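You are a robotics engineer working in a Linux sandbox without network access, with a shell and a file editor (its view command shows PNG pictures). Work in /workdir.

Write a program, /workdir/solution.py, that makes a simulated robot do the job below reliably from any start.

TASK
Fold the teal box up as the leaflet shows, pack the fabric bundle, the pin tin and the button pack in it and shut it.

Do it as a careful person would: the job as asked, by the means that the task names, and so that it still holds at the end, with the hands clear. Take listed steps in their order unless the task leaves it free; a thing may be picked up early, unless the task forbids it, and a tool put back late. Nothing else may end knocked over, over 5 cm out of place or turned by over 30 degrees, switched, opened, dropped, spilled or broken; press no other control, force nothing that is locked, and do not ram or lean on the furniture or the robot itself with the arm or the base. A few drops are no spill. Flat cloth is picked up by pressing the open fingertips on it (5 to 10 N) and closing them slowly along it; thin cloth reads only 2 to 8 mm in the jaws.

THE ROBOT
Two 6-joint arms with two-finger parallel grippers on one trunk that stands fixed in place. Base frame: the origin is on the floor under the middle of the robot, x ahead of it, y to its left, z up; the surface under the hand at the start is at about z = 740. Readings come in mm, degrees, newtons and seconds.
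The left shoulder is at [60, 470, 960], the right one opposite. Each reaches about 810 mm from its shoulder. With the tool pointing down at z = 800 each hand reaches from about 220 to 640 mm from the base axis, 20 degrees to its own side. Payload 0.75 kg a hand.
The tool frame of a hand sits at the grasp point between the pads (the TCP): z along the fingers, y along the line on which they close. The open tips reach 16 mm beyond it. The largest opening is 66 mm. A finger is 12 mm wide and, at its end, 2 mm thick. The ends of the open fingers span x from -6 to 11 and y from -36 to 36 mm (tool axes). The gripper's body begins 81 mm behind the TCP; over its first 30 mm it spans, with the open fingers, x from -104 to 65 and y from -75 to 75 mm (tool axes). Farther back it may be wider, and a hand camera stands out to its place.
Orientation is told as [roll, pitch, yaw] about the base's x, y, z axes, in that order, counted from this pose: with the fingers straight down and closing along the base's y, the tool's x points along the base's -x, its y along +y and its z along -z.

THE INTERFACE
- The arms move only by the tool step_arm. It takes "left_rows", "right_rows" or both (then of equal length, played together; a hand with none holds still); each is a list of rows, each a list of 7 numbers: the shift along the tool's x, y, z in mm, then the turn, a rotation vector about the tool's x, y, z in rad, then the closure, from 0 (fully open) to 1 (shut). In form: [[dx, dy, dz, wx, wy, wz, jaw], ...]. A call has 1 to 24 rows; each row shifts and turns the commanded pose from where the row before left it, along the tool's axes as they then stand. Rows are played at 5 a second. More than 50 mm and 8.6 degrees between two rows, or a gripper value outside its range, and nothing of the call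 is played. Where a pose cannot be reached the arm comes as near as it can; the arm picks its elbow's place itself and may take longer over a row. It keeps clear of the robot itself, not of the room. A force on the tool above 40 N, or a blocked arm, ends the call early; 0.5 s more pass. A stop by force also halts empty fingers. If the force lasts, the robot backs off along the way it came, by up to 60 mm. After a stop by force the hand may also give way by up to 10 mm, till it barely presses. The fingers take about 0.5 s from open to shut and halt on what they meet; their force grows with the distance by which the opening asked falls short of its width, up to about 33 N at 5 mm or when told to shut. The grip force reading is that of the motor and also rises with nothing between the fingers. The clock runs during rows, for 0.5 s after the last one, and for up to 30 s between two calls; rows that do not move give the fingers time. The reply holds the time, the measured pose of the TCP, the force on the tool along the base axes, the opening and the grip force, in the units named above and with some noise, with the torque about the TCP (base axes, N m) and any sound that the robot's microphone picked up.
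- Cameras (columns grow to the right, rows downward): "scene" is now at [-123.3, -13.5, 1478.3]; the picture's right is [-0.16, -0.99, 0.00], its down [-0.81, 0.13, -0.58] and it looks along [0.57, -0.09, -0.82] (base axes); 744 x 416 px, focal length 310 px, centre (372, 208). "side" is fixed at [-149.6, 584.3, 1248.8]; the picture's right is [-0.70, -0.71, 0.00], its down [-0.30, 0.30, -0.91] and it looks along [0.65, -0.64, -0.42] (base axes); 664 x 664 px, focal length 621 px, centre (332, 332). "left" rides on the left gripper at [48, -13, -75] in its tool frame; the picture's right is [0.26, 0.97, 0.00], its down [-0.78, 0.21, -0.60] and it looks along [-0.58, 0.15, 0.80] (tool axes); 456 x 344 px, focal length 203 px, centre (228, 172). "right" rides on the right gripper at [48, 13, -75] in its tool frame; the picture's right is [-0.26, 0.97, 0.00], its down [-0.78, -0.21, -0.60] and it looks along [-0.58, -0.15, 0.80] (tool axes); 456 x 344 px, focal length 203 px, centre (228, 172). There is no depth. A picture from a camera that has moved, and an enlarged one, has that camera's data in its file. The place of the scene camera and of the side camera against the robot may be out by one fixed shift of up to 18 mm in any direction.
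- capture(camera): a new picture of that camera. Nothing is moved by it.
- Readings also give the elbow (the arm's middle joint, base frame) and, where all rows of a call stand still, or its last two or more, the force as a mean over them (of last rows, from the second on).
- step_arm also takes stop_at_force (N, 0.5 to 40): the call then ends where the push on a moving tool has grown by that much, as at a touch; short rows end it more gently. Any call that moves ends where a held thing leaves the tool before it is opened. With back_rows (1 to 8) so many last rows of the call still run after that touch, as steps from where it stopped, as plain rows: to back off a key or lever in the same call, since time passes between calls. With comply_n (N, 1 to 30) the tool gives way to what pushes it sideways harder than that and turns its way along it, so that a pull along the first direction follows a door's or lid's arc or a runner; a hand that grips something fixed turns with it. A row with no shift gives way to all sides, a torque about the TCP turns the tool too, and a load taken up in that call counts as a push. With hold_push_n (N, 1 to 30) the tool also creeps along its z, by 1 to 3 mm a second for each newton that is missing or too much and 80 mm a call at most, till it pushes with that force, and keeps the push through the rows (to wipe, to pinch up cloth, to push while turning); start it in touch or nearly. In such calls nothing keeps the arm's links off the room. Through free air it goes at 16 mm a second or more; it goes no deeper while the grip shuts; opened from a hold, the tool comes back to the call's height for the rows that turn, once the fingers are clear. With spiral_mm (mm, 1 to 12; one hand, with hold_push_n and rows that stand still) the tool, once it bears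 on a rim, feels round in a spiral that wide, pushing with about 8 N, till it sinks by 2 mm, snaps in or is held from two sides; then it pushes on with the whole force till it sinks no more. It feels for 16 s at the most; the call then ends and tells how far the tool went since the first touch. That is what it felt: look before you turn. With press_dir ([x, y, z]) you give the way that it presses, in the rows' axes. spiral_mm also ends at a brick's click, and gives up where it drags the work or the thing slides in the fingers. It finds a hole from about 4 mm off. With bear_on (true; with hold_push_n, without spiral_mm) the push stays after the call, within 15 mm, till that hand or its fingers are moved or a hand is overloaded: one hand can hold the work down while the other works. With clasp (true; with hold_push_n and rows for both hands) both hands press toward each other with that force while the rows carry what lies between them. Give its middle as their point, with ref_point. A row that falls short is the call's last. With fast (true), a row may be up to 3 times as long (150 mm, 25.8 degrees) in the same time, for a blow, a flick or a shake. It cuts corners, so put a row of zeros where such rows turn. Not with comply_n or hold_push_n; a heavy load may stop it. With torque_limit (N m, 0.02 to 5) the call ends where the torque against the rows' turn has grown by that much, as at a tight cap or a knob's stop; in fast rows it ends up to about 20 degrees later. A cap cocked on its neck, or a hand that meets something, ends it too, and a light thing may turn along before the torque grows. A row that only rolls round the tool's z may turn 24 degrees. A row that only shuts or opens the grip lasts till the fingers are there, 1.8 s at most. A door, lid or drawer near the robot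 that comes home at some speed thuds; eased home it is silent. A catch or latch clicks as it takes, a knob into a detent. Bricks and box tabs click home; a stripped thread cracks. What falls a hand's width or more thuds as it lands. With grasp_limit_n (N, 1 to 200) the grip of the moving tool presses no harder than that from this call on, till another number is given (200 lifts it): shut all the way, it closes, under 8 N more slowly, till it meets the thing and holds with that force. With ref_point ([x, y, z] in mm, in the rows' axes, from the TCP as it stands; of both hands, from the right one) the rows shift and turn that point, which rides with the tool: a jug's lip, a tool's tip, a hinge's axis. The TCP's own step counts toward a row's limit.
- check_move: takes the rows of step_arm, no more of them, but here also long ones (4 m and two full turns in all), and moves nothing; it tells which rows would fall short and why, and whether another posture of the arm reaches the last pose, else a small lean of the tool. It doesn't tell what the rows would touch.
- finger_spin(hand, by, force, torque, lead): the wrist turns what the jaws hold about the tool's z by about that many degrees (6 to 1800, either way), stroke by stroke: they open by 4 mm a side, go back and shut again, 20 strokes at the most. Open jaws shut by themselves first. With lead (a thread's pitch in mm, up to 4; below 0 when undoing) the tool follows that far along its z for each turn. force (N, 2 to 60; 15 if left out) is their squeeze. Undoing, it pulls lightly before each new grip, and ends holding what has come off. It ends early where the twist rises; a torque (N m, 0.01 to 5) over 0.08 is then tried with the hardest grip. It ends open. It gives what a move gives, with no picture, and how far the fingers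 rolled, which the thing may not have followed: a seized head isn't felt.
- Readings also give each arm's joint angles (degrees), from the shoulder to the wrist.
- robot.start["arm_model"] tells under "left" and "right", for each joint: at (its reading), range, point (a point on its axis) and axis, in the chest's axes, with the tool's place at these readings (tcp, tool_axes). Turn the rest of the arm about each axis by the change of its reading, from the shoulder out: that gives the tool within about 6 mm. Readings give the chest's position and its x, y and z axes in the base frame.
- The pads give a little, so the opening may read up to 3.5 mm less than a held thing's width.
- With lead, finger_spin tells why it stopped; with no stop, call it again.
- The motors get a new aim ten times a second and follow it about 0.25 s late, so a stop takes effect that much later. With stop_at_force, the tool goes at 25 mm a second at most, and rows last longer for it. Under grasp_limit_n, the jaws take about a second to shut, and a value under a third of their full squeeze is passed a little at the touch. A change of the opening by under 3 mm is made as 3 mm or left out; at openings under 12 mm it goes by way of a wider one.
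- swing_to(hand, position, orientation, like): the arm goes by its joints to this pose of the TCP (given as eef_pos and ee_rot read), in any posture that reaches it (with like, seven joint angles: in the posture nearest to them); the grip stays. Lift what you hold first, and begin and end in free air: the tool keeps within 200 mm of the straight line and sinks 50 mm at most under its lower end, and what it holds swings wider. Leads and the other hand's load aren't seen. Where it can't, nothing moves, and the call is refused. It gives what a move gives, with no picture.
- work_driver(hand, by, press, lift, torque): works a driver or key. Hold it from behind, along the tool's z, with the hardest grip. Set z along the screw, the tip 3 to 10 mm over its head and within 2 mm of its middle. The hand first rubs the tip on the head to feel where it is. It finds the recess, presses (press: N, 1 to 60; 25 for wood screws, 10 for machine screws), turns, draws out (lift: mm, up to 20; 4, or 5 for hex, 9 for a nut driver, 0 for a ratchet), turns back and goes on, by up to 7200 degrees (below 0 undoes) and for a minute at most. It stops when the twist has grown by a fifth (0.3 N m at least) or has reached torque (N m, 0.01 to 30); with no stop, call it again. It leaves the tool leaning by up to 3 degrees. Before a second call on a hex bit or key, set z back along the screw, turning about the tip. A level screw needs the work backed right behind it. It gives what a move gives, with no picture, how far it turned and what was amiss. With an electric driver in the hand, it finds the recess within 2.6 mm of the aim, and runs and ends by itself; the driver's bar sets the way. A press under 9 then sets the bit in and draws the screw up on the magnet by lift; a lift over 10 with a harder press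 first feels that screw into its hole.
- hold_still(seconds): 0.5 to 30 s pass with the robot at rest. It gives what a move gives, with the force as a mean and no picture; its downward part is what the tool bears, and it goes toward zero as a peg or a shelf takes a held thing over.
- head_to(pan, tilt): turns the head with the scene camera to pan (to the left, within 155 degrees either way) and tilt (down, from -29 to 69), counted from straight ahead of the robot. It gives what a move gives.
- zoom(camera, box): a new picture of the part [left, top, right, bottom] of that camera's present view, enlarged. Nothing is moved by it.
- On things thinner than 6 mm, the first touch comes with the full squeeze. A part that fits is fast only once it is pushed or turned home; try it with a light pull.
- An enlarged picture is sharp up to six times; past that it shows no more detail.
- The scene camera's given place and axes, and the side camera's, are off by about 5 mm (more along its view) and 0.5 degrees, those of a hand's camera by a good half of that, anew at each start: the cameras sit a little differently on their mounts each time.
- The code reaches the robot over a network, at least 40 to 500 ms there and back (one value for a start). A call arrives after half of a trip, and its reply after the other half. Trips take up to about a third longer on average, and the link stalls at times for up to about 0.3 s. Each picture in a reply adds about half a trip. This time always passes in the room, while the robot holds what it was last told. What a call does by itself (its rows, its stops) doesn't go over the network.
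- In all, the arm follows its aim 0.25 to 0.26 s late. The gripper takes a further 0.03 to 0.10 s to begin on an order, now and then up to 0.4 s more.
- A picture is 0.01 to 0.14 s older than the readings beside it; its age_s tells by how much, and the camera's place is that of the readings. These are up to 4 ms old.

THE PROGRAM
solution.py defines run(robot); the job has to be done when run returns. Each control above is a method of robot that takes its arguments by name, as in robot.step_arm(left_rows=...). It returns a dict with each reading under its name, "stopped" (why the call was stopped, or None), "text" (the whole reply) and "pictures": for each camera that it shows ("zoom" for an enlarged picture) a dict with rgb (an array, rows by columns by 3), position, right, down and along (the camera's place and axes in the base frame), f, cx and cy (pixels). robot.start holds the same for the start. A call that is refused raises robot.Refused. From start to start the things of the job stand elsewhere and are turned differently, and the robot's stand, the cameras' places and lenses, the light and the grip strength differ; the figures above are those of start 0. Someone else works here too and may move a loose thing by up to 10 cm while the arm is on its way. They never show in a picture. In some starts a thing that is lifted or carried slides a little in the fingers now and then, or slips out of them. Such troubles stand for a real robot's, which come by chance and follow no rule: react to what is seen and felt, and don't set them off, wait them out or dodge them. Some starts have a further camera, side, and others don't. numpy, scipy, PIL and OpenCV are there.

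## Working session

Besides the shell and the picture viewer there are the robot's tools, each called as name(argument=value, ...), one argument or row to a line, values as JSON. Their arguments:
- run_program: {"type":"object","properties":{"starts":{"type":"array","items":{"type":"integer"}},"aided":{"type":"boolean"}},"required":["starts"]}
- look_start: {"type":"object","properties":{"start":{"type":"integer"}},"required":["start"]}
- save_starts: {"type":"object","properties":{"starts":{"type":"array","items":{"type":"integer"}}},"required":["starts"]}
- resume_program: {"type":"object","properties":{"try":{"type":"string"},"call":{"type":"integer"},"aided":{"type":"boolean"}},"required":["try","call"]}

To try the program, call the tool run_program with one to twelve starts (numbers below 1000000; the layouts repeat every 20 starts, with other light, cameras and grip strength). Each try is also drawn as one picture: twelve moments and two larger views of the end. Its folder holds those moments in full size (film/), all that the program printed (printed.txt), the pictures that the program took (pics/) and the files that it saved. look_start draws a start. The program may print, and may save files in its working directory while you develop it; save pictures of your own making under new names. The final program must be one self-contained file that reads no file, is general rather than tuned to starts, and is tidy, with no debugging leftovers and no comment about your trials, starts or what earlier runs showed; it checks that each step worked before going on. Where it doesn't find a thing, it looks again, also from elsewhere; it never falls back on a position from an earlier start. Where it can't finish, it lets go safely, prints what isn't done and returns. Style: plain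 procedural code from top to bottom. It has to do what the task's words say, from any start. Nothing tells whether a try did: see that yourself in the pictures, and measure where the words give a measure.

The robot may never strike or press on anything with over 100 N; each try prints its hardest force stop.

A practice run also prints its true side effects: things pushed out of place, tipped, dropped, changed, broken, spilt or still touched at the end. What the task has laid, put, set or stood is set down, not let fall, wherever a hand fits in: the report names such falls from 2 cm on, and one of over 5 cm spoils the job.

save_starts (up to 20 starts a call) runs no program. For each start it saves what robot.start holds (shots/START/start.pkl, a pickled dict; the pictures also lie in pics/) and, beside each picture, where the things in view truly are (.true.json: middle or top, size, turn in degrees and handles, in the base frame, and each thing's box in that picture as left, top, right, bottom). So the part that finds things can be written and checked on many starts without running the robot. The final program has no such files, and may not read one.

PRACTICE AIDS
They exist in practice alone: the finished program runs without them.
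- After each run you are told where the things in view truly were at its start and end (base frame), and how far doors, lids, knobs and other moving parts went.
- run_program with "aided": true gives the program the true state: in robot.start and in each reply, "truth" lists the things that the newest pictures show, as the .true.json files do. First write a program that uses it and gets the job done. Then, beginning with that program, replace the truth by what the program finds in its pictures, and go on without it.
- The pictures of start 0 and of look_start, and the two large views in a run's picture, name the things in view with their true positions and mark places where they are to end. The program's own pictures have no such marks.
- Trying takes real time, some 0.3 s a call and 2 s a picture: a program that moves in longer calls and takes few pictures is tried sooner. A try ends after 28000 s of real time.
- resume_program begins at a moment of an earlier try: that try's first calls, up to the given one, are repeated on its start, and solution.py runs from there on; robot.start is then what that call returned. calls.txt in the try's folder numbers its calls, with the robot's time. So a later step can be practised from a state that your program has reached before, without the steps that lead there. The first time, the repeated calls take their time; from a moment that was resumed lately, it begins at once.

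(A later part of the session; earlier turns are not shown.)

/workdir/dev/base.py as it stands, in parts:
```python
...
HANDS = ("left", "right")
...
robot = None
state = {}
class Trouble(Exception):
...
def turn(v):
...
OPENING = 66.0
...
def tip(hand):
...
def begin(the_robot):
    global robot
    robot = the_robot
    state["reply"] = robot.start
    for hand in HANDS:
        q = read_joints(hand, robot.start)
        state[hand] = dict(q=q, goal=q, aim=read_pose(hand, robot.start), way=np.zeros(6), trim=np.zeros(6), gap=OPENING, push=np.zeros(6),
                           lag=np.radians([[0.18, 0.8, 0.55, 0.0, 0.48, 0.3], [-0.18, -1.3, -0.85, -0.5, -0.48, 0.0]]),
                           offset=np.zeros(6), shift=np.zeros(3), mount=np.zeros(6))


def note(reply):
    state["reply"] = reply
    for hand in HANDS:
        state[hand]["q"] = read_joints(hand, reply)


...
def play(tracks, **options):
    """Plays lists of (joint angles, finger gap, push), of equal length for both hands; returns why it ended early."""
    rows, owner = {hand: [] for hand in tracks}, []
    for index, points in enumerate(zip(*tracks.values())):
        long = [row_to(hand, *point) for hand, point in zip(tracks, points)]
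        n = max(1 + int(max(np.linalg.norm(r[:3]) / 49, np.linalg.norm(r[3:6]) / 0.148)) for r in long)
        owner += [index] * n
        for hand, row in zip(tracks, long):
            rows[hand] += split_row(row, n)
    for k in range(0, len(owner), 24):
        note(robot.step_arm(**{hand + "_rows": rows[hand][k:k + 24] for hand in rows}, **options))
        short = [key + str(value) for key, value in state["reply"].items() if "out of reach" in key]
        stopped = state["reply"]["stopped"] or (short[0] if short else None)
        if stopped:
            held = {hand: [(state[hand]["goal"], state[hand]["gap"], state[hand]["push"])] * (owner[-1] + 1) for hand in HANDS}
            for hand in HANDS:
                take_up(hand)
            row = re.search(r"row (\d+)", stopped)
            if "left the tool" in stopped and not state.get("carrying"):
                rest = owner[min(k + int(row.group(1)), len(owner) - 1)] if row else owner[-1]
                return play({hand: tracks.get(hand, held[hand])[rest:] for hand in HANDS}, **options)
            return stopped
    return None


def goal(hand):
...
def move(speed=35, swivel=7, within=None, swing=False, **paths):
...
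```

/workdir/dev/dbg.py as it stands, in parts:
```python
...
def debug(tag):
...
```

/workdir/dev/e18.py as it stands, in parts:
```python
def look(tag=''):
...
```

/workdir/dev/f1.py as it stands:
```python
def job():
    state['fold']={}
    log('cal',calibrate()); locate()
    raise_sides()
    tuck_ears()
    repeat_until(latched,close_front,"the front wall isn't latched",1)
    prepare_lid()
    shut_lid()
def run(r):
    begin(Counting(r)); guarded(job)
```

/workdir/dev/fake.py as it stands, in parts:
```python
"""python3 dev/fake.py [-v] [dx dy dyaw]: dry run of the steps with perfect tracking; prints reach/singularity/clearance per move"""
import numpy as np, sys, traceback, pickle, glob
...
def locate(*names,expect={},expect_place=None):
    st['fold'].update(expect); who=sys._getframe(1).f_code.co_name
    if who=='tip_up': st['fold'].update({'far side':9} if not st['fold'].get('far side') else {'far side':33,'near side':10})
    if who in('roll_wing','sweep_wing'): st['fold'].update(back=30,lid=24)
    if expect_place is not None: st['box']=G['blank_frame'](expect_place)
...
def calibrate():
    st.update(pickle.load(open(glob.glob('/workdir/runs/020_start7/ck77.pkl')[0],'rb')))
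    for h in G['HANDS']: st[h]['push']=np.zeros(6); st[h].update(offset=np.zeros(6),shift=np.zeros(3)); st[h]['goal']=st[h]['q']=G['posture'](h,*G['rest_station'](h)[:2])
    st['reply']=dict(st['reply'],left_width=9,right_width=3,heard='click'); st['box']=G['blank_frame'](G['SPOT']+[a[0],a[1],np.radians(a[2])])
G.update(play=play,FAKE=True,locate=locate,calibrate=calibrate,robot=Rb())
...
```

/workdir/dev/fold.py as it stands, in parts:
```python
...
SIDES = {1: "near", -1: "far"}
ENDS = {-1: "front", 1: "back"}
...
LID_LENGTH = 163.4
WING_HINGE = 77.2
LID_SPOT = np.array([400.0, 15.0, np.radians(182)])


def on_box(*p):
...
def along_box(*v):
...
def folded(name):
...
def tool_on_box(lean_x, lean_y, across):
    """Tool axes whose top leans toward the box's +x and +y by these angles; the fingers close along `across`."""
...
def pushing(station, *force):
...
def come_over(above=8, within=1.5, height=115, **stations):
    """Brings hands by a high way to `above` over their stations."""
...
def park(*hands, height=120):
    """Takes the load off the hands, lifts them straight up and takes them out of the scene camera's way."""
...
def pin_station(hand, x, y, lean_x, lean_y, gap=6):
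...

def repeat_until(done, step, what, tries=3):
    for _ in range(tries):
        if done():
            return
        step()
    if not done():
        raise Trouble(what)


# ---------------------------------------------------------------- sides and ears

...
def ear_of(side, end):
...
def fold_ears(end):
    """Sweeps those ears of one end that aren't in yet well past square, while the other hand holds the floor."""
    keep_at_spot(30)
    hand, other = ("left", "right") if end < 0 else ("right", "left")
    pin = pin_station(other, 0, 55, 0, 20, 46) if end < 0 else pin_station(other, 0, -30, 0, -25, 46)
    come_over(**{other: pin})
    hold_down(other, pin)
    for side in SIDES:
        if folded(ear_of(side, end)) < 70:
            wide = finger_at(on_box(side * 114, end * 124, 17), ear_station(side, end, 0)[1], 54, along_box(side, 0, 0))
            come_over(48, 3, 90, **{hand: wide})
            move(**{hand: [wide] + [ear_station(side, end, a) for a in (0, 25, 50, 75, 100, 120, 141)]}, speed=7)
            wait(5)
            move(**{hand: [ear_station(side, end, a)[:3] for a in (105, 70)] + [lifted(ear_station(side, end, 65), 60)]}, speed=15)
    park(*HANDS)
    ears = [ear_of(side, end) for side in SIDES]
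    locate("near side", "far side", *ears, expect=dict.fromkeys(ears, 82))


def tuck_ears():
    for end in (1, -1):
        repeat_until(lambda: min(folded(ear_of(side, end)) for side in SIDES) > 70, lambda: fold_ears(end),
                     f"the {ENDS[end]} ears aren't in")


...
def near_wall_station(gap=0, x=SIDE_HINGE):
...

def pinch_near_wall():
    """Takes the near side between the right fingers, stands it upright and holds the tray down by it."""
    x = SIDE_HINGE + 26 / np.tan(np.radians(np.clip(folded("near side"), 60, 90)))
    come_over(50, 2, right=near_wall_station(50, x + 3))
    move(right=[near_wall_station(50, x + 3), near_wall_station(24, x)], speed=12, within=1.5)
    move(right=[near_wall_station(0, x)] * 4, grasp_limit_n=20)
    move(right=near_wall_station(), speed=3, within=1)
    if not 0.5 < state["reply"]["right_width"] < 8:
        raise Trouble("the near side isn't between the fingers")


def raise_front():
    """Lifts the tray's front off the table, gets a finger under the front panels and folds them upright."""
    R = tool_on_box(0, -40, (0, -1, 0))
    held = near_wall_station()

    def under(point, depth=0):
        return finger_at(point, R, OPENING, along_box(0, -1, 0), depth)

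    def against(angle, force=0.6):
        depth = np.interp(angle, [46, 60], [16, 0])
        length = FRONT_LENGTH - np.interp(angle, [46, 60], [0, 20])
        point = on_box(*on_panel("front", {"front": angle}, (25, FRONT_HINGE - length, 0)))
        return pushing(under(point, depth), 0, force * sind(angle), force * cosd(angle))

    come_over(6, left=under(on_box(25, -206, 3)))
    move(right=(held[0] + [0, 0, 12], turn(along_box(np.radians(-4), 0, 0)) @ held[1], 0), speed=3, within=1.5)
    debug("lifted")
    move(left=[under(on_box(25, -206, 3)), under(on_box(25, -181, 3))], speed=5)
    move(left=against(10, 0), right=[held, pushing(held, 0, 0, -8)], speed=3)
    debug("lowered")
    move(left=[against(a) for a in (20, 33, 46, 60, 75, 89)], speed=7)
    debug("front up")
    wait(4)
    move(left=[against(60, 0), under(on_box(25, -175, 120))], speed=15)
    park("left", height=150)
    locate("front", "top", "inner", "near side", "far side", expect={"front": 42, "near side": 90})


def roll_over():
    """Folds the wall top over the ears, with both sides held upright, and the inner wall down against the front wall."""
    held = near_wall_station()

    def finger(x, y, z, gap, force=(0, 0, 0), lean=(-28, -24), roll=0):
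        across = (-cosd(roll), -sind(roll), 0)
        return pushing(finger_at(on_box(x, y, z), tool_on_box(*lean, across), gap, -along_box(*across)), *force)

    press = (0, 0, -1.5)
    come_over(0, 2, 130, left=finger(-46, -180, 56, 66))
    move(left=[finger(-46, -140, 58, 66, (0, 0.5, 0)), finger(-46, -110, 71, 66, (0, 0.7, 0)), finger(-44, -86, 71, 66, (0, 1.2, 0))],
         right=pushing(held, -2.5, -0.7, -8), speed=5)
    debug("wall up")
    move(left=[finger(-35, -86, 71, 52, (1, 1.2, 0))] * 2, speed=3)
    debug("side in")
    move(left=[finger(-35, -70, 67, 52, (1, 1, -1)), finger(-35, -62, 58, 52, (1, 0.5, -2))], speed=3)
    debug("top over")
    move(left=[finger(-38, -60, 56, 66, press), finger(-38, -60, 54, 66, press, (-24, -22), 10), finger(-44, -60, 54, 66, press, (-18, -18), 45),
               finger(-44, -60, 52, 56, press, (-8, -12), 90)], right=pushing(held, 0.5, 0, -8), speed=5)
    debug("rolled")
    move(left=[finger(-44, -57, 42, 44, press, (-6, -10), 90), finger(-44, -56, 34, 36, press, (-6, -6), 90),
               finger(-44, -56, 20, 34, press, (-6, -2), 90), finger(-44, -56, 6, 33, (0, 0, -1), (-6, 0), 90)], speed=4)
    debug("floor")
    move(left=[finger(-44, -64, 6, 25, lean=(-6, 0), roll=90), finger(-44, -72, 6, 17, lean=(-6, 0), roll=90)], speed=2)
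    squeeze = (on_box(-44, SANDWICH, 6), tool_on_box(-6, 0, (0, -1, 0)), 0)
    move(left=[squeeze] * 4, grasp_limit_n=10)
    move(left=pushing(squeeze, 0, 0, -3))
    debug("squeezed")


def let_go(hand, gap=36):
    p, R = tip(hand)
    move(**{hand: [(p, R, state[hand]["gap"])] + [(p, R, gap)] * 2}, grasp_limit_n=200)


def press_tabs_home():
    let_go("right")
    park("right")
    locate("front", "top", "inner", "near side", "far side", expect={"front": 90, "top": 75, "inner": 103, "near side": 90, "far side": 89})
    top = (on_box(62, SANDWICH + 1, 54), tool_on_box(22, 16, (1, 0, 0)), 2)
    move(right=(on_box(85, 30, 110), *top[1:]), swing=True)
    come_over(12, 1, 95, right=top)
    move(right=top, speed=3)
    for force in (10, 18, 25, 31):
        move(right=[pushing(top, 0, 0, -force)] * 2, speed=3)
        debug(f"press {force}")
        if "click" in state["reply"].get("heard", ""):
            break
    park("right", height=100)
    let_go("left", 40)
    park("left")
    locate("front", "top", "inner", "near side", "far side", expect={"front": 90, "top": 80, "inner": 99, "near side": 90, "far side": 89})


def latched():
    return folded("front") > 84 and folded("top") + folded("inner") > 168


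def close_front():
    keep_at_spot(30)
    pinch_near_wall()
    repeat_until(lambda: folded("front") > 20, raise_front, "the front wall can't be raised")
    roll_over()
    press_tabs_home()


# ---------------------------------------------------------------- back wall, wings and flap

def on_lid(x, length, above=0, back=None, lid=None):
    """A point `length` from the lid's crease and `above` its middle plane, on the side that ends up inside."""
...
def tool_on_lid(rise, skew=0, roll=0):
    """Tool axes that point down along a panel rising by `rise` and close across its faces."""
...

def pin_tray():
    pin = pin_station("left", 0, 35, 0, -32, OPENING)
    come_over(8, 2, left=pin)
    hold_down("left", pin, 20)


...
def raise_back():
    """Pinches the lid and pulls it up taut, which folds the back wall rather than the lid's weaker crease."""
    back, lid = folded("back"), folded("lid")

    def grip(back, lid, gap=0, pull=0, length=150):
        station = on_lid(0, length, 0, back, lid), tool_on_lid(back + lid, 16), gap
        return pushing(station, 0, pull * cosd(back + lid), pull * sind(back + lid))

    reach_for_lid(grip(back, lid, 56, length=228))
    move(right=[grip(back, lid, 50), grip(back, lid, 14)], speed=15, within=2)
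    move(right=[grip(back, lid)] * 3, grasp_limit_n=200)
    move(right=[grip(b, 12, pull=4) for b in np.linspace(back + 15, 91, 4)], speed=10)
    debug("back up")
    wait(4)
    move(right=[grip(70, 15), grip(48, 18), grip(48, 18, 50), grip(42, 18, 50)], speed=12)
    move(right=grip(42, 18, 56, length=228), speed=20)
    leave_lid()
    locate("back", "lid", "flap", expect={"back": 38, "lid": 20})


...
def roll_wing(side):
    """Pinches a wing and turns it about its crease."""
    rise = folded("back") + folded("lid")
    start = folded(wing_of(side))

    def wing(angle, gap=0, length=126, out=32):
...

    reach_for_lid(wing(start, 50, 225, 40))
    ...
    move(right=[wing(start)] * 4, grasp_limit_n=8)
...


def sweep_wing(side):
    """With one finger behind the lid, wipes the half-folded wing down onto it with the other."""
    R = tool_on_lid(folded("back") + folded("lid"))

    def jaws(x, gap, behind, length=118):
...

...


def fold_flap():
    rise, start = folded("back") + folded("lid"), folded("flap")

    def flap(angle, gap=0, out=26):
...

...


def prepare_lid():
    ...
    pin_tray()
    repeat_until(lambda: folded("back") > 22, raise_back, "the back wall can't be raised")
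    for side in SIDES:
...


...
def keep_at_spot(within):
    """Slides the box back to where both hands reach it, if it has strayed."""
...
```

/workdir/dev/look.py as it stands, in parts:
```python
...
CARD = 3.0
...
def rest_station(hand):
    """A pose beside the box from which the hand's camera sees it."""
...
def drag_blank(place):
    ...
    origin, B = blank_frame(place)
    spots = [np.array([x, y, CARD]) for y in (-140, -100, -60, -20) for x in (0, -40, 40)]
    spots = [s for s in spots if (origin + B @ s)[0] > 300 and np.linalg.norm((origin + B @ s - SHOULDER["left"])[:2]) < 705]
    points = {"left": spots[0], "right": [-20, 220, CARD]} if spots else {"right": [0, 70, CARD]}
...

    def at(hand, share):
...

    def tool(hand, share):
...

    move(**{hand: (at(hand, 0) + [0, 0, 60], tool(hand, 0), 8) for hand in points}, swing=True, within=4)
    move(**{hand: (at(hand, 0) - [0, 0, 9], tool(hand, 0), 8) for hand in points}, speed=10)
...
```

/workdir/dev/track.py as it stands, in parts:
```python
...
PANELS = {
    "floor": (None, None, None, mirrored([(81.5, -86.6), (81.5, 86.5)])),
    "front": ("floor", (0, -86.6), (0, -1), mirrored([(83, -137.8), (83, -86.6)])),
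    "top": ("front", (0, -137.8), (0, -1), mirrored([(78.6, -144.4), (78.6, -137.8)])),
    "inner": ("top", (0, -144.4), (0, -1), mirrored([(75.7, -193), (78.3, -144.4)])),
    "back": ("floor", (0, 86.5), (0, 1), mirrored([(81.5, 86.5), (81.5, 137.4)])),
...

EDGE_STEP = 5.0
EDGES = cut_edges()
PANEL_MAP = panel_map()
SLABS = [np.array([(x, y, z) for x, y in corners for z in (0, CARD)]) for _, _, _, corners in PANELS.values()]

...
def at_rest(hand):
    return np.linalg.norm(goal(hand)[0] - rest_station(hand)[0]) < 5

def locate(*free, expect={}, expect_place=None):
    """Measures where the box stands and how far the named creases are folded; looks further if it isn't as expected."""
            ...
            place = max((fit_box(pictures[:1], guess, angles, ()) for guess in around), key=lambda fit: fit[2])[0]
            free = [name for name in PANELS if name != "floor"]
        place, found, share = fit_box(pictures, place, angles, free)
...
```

```bash
cd /workdir && python3 - <<'EOF'
def sub(path,*pairs):
    s=open(path).read()
    for a,b in pairs:
        assert s.count(a)==1,(path,s.count(a),a)
        s=s.replace(a,b)
    open(path,'w').write(s)
open('/workdir/ed.py','w').write('''def sub(path,*pairs):
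    s=open(path).read()
    for a,b in pairs:
        assert s.count(a)==1,(path,s.count(a),a)
        s=s.replace(a,b)
    open(path,'w').write(s)
def cut(path,start,end,new):
    s=open(path).read(); i=s.index(start); j=s.index(end,i) if end else len(s)
    open(path,'w').write(s[:i]+new+s[j:])
''')
from ed import *
sub('dev/track.py',('for z in (0, CARD)','for z in (CARD / 2, CARD)'),('rest_station(hand)[0]) < 5','rest_station(hand)[0]) < 25'),
 ('free = [name for name in PANELS if name != "floor"]','free = CREASES'),
 ('EDGE_STEP = 5.0','CREASES = [name for name in PANELS if name != "floor"]\nEDGE_STEP = 5.0'))
sub('dev/base.py',('''    state["reply"] = reply
    for hand in HANDS:
        state[hand]["q"]''','''    state["reply"] = reply
    state["clicks"] += reply.get("heard", "").count("click")
    for hand in HANDS:
        state[hand]["q"]'''),('''    state["reply"] = robot.start
''','''    state.update(reply=robot.start, fold={}, clicks=0, carrying=False)
'''),('not state.get("carrying")','not state["carrying"]'))
sub('dev/look.py',('''    spots = [np.array([x, y, CARD]) for y in (-140, -100, -60, -20) for x in (0, -40, 40)]
''','''    flat = max(state["fold"].values(), default=0) < 30
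    spots = [np.array([x, y, CARD]) for y in (-140, -100, -60, -20) for x in (0, -40, 40) if flat or (x, y) == (0, -20)]
'''),('''(at(hand, 0) + [0, 0, 60], tool(hand, 0), 8)''','''(at(hand, 0) + [0, 0, 60 if flat else 100], tool(hand, 0), 8)'''))
cut('dev/fold.py','def repeat_until','# ---------------------------------------------------------------- sides','''def let_go(hand, gap=36):
    p, R = tip(hand)
    move(**{hand: [(p, R, state[hand]["gap"])] + [(p, R, gap)] * 2}, grasp_limit_n=200)


def withdraw():
    """Loosens both grips, draws the fingers back along themselves and takes the hands away."""
    state["carrying"] = False
    for _ in range(4):
        try:
            for hand in HANDS:
                if not at_rest(hand):
                    let_go(hand, min(OPENING, state["reply"][hand + "_width"] + 14))
            for hand in HANDS:
                if not at_rest(hand):
                    p, R = tip(hand)
                    move(**{hand: (p - 55 * R[:, 2], R, state[hand]["gap"])}, speed=12)
                    park(hand, height=150)
            return
        except Trouble:
            continue


def repeat_until(done, step, what, tries=3):
    """Does a step until it has worked; after a mishap it takes the hands away and looks at the whole box anew."""
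    for _ in range(tries):
        if done():
            return
        try:
            step()
        except Trouble as trouble:
            debug(f"MISHAP {trouble}"[:90])
            withdraw()
            locate(*CREASES)
    if not done():
        raise Trouble(what)


''')
s=open('dev/fold.py').read(); i=s.rindex('def let_go'); j=s.index('def press_tabs_home'); open('dev/fold.py','w').write(s[:i]+s[j:])
sub('dev/fold.py',('pin_station(other, 0, 55, 0, 20, 46)','pin_station(other, 0, 22, 0, 22, 46)'),
 ('''        if folded(ear_of(side, end)) < 70:''','''        if folded(ear_of(side, end)) < EAR_IN:'''),
 ('''locate("near side", "far side", *ears, expect''','''locate("near side", "far side", *[ear_of(side, end) for side in SIDES for end in ENDS], expect'''),
 ('''    for end in (1, -1):
        repeat_until(lambda: min(folded(ear_of(side, end)) for side in SIDES) > 70''','''    for end in (1, -1, 1):
        repeat_until(lambda: min(folded(ear_of(side, end)) for side in SIDES) >= EAR_IN'''),
 ('WING_HINGE = 77.2\n','WING_HINGE = 77.2\nEAR_IN = 74\n'),
 ('''    """Takes the near side between the right fingers, stands it upright and holds the tray down by it."""
''','''    """Takes the near side between the right fingers, stands it upright and holds the tray down by it."""
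    if not at_rest("right"):
        return
    keep_at_spot(30)
'''),
 ('''    R = tool_on_box(0, -40, (0, -1, 0))
    held =''','''    pinch_near_wall()
    R = tool_on_box(0, -40, (0, -1, 0))
    held ='''),
 ('come_over(6, left=under(on_box(25, -206, 3)))','come_over(6, left=under(on_box(25, -206, 7)))'),
 ('held[0] + [0, 0, 12], turn(along_box(np.radians(-4)','held[0] + [0, 0, 14], turn(along_box(np.radians(-5)'),
 ('[under(on_box(25, -206, 3)), under(on_box(25, -181, 3))]','[under(on_box(25, -206, 7)), under(on_box(25, -181, 7))]'),
 ('right=[held, pushing(held, 0, 0, -8)], speed=3)','right=[held, pushing(held, 0, 0, -20)], speed=3)'),
 ('''down against the front wall."""
    held = near_wall_station()
''','''down against the front wall."""
    pinch_near_wall()
    held = tip("right")[0] * [1, 1, 0] + goal("right")[0] * [0, 0, 1], *goal("right")[1:3]
    move(right=pushing(held, 0, 0, -20))
'''),
 ('left=finger(-46, -180, 56, 66))','left=finger(-50, -180, 56, 66))'),
 ('[finger(-46, -140, 58, 66, (0, 0.5, 0)), finger(-46, -110, 71','[finger(-50, -140, 58, 66, (0, 0.5, 0)), finger(-50, -110, 71'),
 ('finger(-44, -86, 71, 66, (0, 1.2, 0))','finger(-48, -86, 71, 66, (0, 1.2, 0))'),
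 ('pushing(held, -2.5, -0.7, -8)','pushing(held, -2.5, -0.7, -20)'),('pushing(held, 0.5, 0, -8)','pushing(held, 0.5, 0, -20)'),
 ('''    debug("top over")
''','''    debug("top over")
    locate("top", "inner", expect={"front": 91, "top": 35, "near side": 92, "far side": 92, "near front ear": 90, "far front ear": 90})
    if folded("top") + folded("inner") < 40:
        raise Trouble("the wall top doesn't fold")
'''),
 ('''    keep_at_spot(30)
    pinch_near_wall()
    repeat_until(lambda: folded("front") > 20, raise_front, "the front wall can't be raised")
    roll_over()
    press_tabs_home()
''','''    repeat_until(lambda: folded("front") > 20, raise_front, "the front wall can't be raised")
    repeat_until(latched, lambda: (roll_over(), press_tabs_home()), "the front wall isn't latched")
'''),
 ('return folded("front") > 84 and folded("top") + folded("inner") > 168','return folded("front") > 84 and state["clicks"] >= 2'),
 ('''        if "click" in state["reply"].get("heard", ""):''','''        if state["clicks"] >= 2:'''),
 ('''def pin_tray():
''','''def pin_tray():
    if not at_rest("left"):
        return
'''),
 ('''    pin_tray()
    repeat_until(lambda: folded("back") > 22''','''    repeat_until(lambda: folded("back") > 22'''),
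 ('''    back, lid = folded("back"), folded("lid")

    def grip''','''    pin_tray()
    back, lid = folded("back"), folded("lid")

    def grip'''),
 ('''    rise = folded("back") + folded("lid")
    start''','''    pin_tray()
    rise = folded("back") + folded("lid")
    start'''),
 ('''    R = tool_on_lid(folded("back") + folded("lid"))
''','''    pin_tray()
    R = tool_on_lid(folded("back") + folded("lid"))
'''),
 ('''def fold_flap():
''','''def fold_flap():
    pin_tray()
'''),
)
sub('dev/f1.py',("""repeat_until(latched,close_front,"the front wall isn't latched",1)""","close_front()"))
sub('dev/fake.py',("st['reply']=dict(","st.update(clicks=0,carrying=False); st['reply']=dict("),("    if who in('roll_wing'","    if who=='press_tabs_home': st['clicks']=2\n    if who=='roll_over': st['fold']['top']=62\n    if who in('roll_wing'"))
EOF
python3 mk.py dev/f1.py && python3 dev/fake.py
```

```text
! repeat_until:982 tip_up:1021 n16 apart72 | r q4>42 reach502 plat14 dq2 body93 box999 q=[ 64  36  96 -10  42 146] | l q4>50 reach568 plat161 dq0 body42 box999 q=[ -40   61   53  -29   50 -128]
! tip_up:1022 park:937 n11 apart90 | l q4>50 reach574 plat161 dq3 body42 box999 q=[ -40   51   50  -25   62 -135] | r q4>42 reach463 plat14 dq3 body93 box999 q=[ 64  25  92  -8  58 143]
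! shut_lid:1415 park:938 n13 apart157 | l q4>48 reach458 plat148 dq7 body188 box74 q=[-13  -5 112   0  73  67] | r q4>50 reach451 plat148 dq8 body186 box1 q=[  1  -7 114   0  73 -79]
calls, seconds [197, 517.9999999999997]
```

run_program(
  starts=[7,2,13,4],
  aided=true,
)

```text
start 7: the program ran to its end; ended at 703 s after 367 calls; force stops 3, the hardest at 61 N; side effects: none; picture: runs/054_start7/film.png
truly, at the start (base frame, mm): teal box middle [336.0, -103.0, 741.0], turned -126.0 degrees; fabric bundle middle [247.0, 299.0, 749.0], turned 159.0 degrees; teal box inside top [337.0, -104.0, 743.0], turned -126.0 degrees; pin tin middle [349.0, 299.0, 749.0], turned 171.0 degrees; button pack middle [464.0, 263.0, 749.0], turned 75.0 degrees; teal box front wall middle [245.0, -37.0, 741.0], turned to -0.0 degrees (shut 90.0, open 0.0); teal box left front ear middle [308.0, 50.0, 741.0], turned to -0.0 degrees (shut 90.0, open 0.0); teal box wall top middle [222.0, -20.0, 741.0], turned to -0.0 degrees (shut 90.0, open 0.0); teal box inner wall middle [199.0, -3.0, 741.0], turned to -0.0 degrees (shut 90.0, open 0.0); teal box left side middle [399.0, -17.0, 741.0], turned to -0.0 degrees (shut 90.0, open 0.0); teal box right front ear middle [182.0, -123.0, 741.0], turned to -0.0 degrees (shut 90.0, open 0.0); teal box right side middle [272.0, -190.0, 741.0], turned to -0.0 degrees (shut 90.0, open 0.0); teal box back wall middle [426.0, -169.0, 741.0], turned to -0.0 degrees (shut 90.0, open 0.0); teal box left back ear middle [489.0, -83.0, 741.0], turned to 0.0 degrees (shut 90.0, open 0.0); thread cone middle [595.0, 615.0, 771.0], turned -90.0 degrees; teal box right back ear middle [362.0, -255.0, 741.0], turned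 to 0.0 degrees (shut 90.0, open 0.0)
truly, at the end (base frame, mm): teal box middle [397.0, 24.0, 741.0], turned -178.0 degrees; fabric bundle middle [247.0, 299.0, 749.0], turned 159.0 degrees; teal box inside top [397.0, 22.0, 743.0], turned -178.0 degrees; pin tin middle [349.0, 299.0, 749.0], turned 171.0 degrees; button pack middle [464.0, 263.0, 749.0], turned 75.0 degrees; teal box lid flap middle [408.0, -293.0, 789.0], turned to 1.4 degrees (shut 90.0, open 0.0); folded yellow t-shirt middle [318.0, -653.0, 771.0], turned -89.0 degrees; folded yellow t-shirt middle [316.0, -650.0, 750.0], turned -91.0 degrees; teal box wall top middle [394.0, 107.0, 793.0], turned to 81.5 degrees (shut 90.0, open 0.0); teal box right lid wing middle [308.0, -199.0, 768.0], turned to 0.1 degrees (shut 90.0, open 0.0); teal box lid middle [405.0, -193.0, 768.0], turned to 1.1 degrees (shut 90.0, open 0.0); teal box front wall middle [394.0, 110.0, 767.0], turned to 89.5 degrees (shut 90.0, open 0.0); teal box right front ear middle [342.0, 105.0, 768.0], turned to 89.6 degrees (shut 90.0, open 0.0); teal box inner wall middle [395.0, 103.0, 768.0], turned to 97.6 degrees (shut 90.0, open 0.0); teal box left front ear middle [447.0, 109.0, 768.0], turned to 89.6 degrees (shut 90.0, open 0.0); teal box left lid wing middle [502.0, -193.0, 769.0], turned to 1.3 degrees (shut 90.0, open 0.0)
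truly, parts that move: teal box front wall turns from 90 (shut) to 0 (open) degrees: -0 at the start, -0 to 90.7 on the way, 89.5 at the end; teal box left front ear turns from 90 (shut) to 0 (open) degrees: -0 at the start, -7.7 to 141.4 on the way, 89.6 at the end; teal box wall top turns from 90 (shut) to 0 (open) degrees: -0 at the start, -0.1 to 95.6 on the way, 81.5 at the end; teal box inner wall turns from 90 (shut) to 0 (open) degrees: -0 at the start, -0 to 109.3 on the way, 97.6 at the end; teal box left side turns from 90 (shut) to 0 (open) degrees: -0 at the start, -0 to 138.3 on the way, 88.9 at the end; teal box right front ear turns from 90 (shut) to 0 (open) degrees: -0 at the start, -22.3 to 147.6 on the way, 89.6 at the end; teal box right side turns from 90 (shut) to 0 (open) degrees: -0 at the start, -0 to 144.2 on the way, 88.9 at the end; teal box back wall turns from 90 (shut) to 0 (open) degrees: -0 at the start, -2.1 to 12.1 on the way, 10.7 at the end
FAILED 366 Trouble("the back wall can't be raised") ['job:1487', 'prepare_lid:1364']
end 367 box [397, 24, 741] y-178 t0 RFE=90 LFE=90 FW=90 WT=82 IW=98

start 2: the program ran to its end; ended at 775 s after 390 calls; force stops 3, the hardest at 42 N; side effects: none; picture: runs/054_start2/film.png
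truly, at the start (base frame, mm): teal box middle [459.0, -90.0, 741.0], turned -150.0 degrees; fabric bundle middle [353.0, 280.0, 749.0], turned 127.0 degrees; teal box inside top [459.0, -91.0, 743.0], turned -150.0 degrees; pin tin middle [455.0, 275.0, 749.0], turned -37.0 degrees; button pack middle [601.0, 262.0, 749.0], turned -54.0 degrees; teal box right front ear middle [310.0, -46.0, 741.0], turned to -0.0 degrees (shut 90.0, open 0.0); teal box front wall middle [403.0, 8.0, 741.0], turned to -0.0 degrees (shut 90.0, open 0.0); teal box wall top middle [388.0, 33.0, 741.0], turned to -0.0 degrees (shut 90.0, open 0.0); teal box right side middle [366.0, -143.0, 741.0], turned to -0.0 degrees (shut 90.0, open 0.0); teal box inner wall middle [374.0, 57.0, 741.0], turned to -0.0 degrees (shut 90.0, open 0.0); teal box left front ear middle [495.0, 61.0, 741.0], turned to -0.0 degrees (shut 90.0, open 0.0); teal box left side middle [552.0, -36.0, 741.0], turned to -0.0 degrees (shut 90.0, open 0.0); teal box right back ear middle [422.0, -240.0, 741.0], turned to 0.0 degrees (shut 90.0, open 0.0); teal box back wall middle [515.0, -187.0, 741.0], turned to -0.0 degrees (shut 90.0, open 0.0); teal box left back ear middle [607.0, -133.0, 741.0], turned to 0.0 degrees (shut 90.0, open 0.0); teal box right lid wing middle [486.0, -331.0, 741.0], turned to 0.0 degrees (shut 90.0, open 0.0)
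truly, at the end (base frame, mm): teal box middle [397.0, -39.0, 742.0], turned -156.0 degrees; fabric bundle middle [353.0, 280.0, 749.0], turned 127.0 degrees; teal box inside top [398.0, -40.0, 743.0], turned -156.0 degrees; pin tin middle [455.0, 275.0, 749.0], turned -37.0 degrees; button pack middle [601.0, 262.0, 749.0], turned -54.0 degrees; folded yellow t-shirt middle [468.0, -653.0, 771.0], turned -89.0 degrees; teal box right lid wing middle [398.0, -282.0, 742.0], turned to 0.2 degrees (shut 90.0, open 0.0); folded yellow t-shirt middle [466.0, -650.0, 750.0], turned -91.0 degrees; teal box lid flap middle [527.0, -333.0, 742.0], turned to 0.0 degrees (shut 90.0, open 0.0); teal box lid middle [485.0, -240.0, 741.0], turned to 0.0 degrees (shut 90.0, open 0.0); teal box right back ear middle [383.0, -140.0, 767.0], turned to 82.9 degrees (shut 90.0, open 0.0); teal box left front ear middle [411.0, 58.0, 766.0], turned to 89.6 degrees (shut 90.0, open 0.0); teal box wall top middle [364.0, 38.0, 793.0], turned to 89.6 degrees (shut 90.0, open 0.0); teal box back wall middle [442.0, -142.0, 742.0], turned to -0.0 degrees (shut 90.0, open 0.0); teal box left lid wing middle [575.0, -204.0, 742.0], turned to 1.2 degrees (shut 90.0, open 0.0); teal box front wall middle [362.0, 41.0, 767.0], turned to 89.4 degrees (shut 90.0, open 0.0)
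truly, parts that move: teal box right front ear turns from 90 (shut) to 0 (open) degrees: -0 at the start, -22.8 to 146.8 on the way, 89.6 at the end; teal box front wall turns from 90 (shut) to 0 (open) degrees: -0 at the start, -0 to 90.6 on the way, 89.4 at the end; teal box wall top turns from 90 (shut) to 0 (open) degrees: -0 at the start, -0 to 96.1 on the way, 89.6 at the end; teal box right side turns from 90 (shut) to 0 (open) degrees: -0 at the start, -0 to 144.4 on the way, 89.3 at the end; teal box inner wall turns from 90 (shut) to 0 (open) degrees: -0 at the start, -0 to 109.8 on the way, 89.6 at the end; teal box left front ear turns from 90 (shut) to 0 (open) degrees: -0 at the start, -3.7 to 140.8 on the way, 89.6 at the end; teal box left side turns from 90 (shut) to 0 (open) degrees: -0 at the start, -0 to 136.4 on the way, 91.5 at the end; teal box right back ear turns from 90 (shut) to 0 (open) degrees: 0 at the start, -22.8 to 142.3 on the way, 82.9 at the end
FAILED 389 Trouble("the front wall isn't latched") ['job:1486', 'close_front:1206']
end 390 box [397, -39, 742] y-156 t0 LFE=90 RBE=83 FW=89 WT=90

start 13: the program ran to its end; ended at 1254 s after 563 calls; force stops 3, the hardest at 42 N; side effects: none; picture: runs/054_start13/film.png
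truly, at the start (base frame, mm): teal box middle [395.0, -23.0, 741.0], turned 175.0 degrees; fabric bundle middle [391.0, 321.0, 749.0], turned -92.0 degrees; teal box inside top [394.0, -25.0, 743.0], turned 175.0 degrees; pin tin middle [488.0, 309.0, 749.0], turned 62.0 degrees; button pack middle [312.0, 246.0, 749.0], turned 36.0 degrees; teal box right side middle [288.0, -13.0, 741.0], turned to -0.0 degrees (shut 90.0, open 0.0); teal box back wall middle [385.0, -135.0, 741.0], turned to -0.0 degrees (shut 90.0, open 0.0); teal box right back ear middle [278.0, -125.0, 741.0], turned to 0.0 degrees (shut 90.0, open 0.0); teal box inner wall middle [410.0, 146.0, 741.0], turned to -0.0 degrees (shut 90.0, open 0.0); teal box front wall middle [405.0, 89.0, 741.0], turned to -0.0 degrees (shut 90.0, open 0.0); teal box left side middle [501.0, -32.0, 741.0], turned to -0.0 degrees (shut 90.0, open 0.0); teal box right front ear middle [298.0, 99.0, 741.0], turned to -0.0 degrees (shut 90.0, open 0.0); teal box wall top middle [407.0, 118.0, 741.0], turned to -0.0 degrees (shut 90.0, open 0.0); teal box left back ear middle [491.0, -144.0, 741.0], turned to 0.0 degrees (shut 90.0, open 0.0); teal box left front ear middle [511.0, 80.0, 741.0], turned to -0.0 degrees (shut 90.0, open 0.0); teal box lid middle [375.0, -241.0, 741.0], turned to 0.0 degrees (shut 90.0, open 0.0)
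truly, at the end (base frame, mm): teal box middle [397.0, 36.0, 742.0], turned -178.0 degrees; fabric bundle middle [391.0, 321.0, 749.0], turned -92.0 degrees; teal box inside top [397.0, 34.0, 743.0], turned -178.0 degrees; pin tin middle [488.0, 309.0, 749.0], turned 62.0 degrees; button pack middle [312.0, 246.0, 749.0], turned 36.0 degrees; folded yellow t-shirt middle [368.0, -653.0, 771.0], turned -89.0 degrees; folded yellow t-shirt middle [366.0, -650.0, 750.0], turned -91.0 degrees; teal box wall top middle [394.0, 119.0, 793.0], turned to 80.4 degrees (shut 90.0, open 0.0); teal box front wall middle [394.0, 123.0, 767.0], turned to 89.5 degrees (shut 90.0, open 0.0); teal box right front ear middle [342.0, 118.0, 767.0], turned to 89.6 degrees (shut 90.0, open 0.0); teal box inner wall middle [394.0, 115.0, 768.0], turned to 98.7 degrees (shut 90.0, open 0.0); teal box lid flap middle [394.0, 111.0, 773.0], turned to 87.6 degrees (shut 90.0, open 0.0); teal box left front ear middle [447.0, 121.0, 767.0], turned to 89.6 degrees (shut 90.0, open 0.0); thread cone middle [645.0, 615.0, 771.0], turned -90.0 degrees; teal box lid middle [397.0, 29.0, 793.0], turned to 92.0 degrees (shut 90.0, open 0.0); teal box right lid wing middle [320.0, 30.0, 773.0], turned to 90.8 degrees (shut 90.0, open 0.0)
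truly, parts that move: teal box right side turns from 90 (shut) to 0 (open) degrees: -0 at the start, -0 to 142.5 on the way, 89 at the end; teal box back wall turns from 90 (shut) to 0 (open) degrees: -0 at the start, -2 to 90.5 on the way, 87.5 at the end; teal box right back ear turns from 90 (shut) to 0 (open) degrees: 0 at the start, -17.7 to 149.1 on the way, 89.4 at the end; teal box inner wall turns from 90 (shut) to 0 (open) degrees: -0 at the start, -0 to 109.3 on the way, 98.7 at the end; teal box front wall turns from 90 (shut) to 0 (open) degrees: -0 at the start, -0 to 91 on the way, 89.5 at the end; teal box left side turns from 90 (shut) to 0 (open) degrees: -0 at the start, -0 to 130.4 on the way, 88.6 at the end; teal box right front ear turns from 90 (shut) to 0 (open) degrees: -0 at the start, -17.7 to 146.9 on the way, 89.6 at the end; teal box wall top turns from 90 (shut) to 0 (open) degrees: -0 at the start, -0.3 to 97.6 on the way, 80.4 at the end
end 563 box [397, 36, 742] y-178 t0 RFE=90 LFE=90 FW=90 WT=80 IW=99 L=92 LF=88 RW=91

start 4: the program ran to its end; ended at 809 s after 392 calls; force stops 3, the hardest at 42 N; side effects: none; picture: runs/054_start4/film.png
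truly, at the start (base frame, mm): teal box middle [463.0, -91.0, 741.0], turned -167.0 degrees; fabric bundle middle [265.0, 226.0, 749.0], turned -151.0 degrees; teal box inside top [463.0, -93.0, 743.0], turned -167.0 degrees; pin tin middle [370.0, 362.0, 749.0], turned -96.0 degrees; button pack middle [470.0, 261.0, 749.0], turned -87.0 degrees; teal box inner wall middle [424.0, 74.0, 741.0], turned to -0.0 degrees (shut 90.0, open 0.0); teal box wall top middle [431.0, 46.0, 741.0], turned to -0.0 degrees (shut 90.0, open 0.0); teal box right front ear middle [333.0, -6.0, 741.0], turned to -0.0 degrees (shut 90.0, open 0.0); teal box front wall middle [437.0, 18.0, 741.0], turned to -0.0 degrees (shut 90.0, open 0.0); teal box right side middle [359.0, -116.0, 741.0], turned to -0.0 degrees (shut 90.0, open 0.0); teal box left front ear middle [541.0, 43.0, 741.0], turned to -0.0 degrees (shut 90.0, open 0.0); teal box right back ear middle [384.0, -225.0, 741.0], turned to 0.0 degrees (shut 90.0, open 0.0); yellow t-shirt middle [765.0, 239.0, 768.0], its own corners (two of the hem, then the upper outer ends) [[702.0, 257.0, 742.0], [731.0, 170.0, 742.0], [761.0, 143.0, 741.0], [721.0, 321.0, 741.0]], the middle of its top edge [865.0, 218.0, 742.0], 20% lying open; teal box back wall middle [489.0, -201.0, 741.0], turned to -0.0 degrees (shut 90.0, open 0.0); teal box left side middle [567.0, -67.0, 741.0], turned to -0.0 degrees (shut 90.0, open 0.0); teal box right lid wing middle [420.0, -330.0, 741.0], turned to 0.0 degrees (shut 90.0, open 0.0)
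truly, at the end (base frame, mm): teal box middle [398.0, 24.0, 741.0], turned -178.0 degrees; fabric bundle middle [265.0, 226.0, 749.0], turned -151.0 degrees; teal box inside top [399.0, 22.0, 743.0], turned -178.0 degrees; pin tin middle [370.0, 362.0, 749.0], turned -96.0 degrees; button pack middle [470.0, 261.0, 749.0], turned -87.0 degrees; teal box lid flap middle [409.0, -292.0, 794.0], turned to 1.4 degrees (shut 90.0, open 0.0); folded yellow t-shirt middle [368.0, -653.0, 771.0], turned -89.0 degrees; folded yellow t-shirt middle [366.0, -650.0, 750.0], turned -91.0 degrees; teal box wall top middle [396.0, 107.0, 793.0], turned to 79.3 degrees (shut 90.0, open 0.0); teal box right lid wing middle [309.0, -198.0, 772.0], turned to 0.1 degrees (shut 90.0, open 0.0); teal box lid middle [405.0, -192.0, 772.0], turned to -1.5 degrees (shut 90.0, open 0.0); teal box front wall middle [396.0, 111.0, 767.0], turned to 89.5 degrees (shut 90.0, open 0.0); teal box right front ear middle [343.0, 105.0, 768.0], turned to 89.6 degrees (shut 90.0, open 0.0); teal box inner wall middle [396.0, 103.0, 769.0], turned to 99.8 degrees (shut 90.0, open 0.0); teal box left front ear middle [448.0, 109.0, 768.0], turned to 89.6 degrees (shut 90.0, open 0.0); teal box left lid wing middle [502.0, -192.0, 773.0], turned to 1.3 degrees (shut 90.0, open 0.0)
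truly, parts that move: teal box inner wall turns from 90 (shut) to 0 (open) degrees: -0 at the start, -0 to 109.3 on the way, 99.8 at the end; teal box wall top turns from 90 (shut) to 0 (open) degrees: -0 at the start, -0.1 to 95 on the way, 79.3 at the end; teal box right front ear turns from 90 (shut) to 0 (open) degrees: -0 at the start, -22.4 to 147 on the way, 89.6 at the end; teal box front wall turns from 90 (shut) to 0 (open) degrees: -0 at the start, -0 to 90.6 on the way, 89.5 at the end; teal box right side turns from 90 (shut) to 0 (open) degrees: -0 at the start, -0 to 144.2 on the way, 88.8 at the end; teal box left front ear turns from 90 (shut) to 0 (open) degrees: -0 at the start, -5.1 to 143 on the way, 89.6 at the end; teal box right back ear turns from 90 (shut) to 0 (open) degrees: 0 at the start, -22.4 to 146.2 on the way, 85.2 at the end; teal box back wall turns from 90 (shut) to 0 (open) degrees: -0 at the start, -2 to 14.2 on the way, 14 at the end
FAILED 391 Trouble("the back wall can't be raised") ['job:1487', 'prepare_lid:1364']
end 392 box [398, 24, 741] y-178 t0 RFE=90 LFE=90 FW=90 WT=79 IW=100
```

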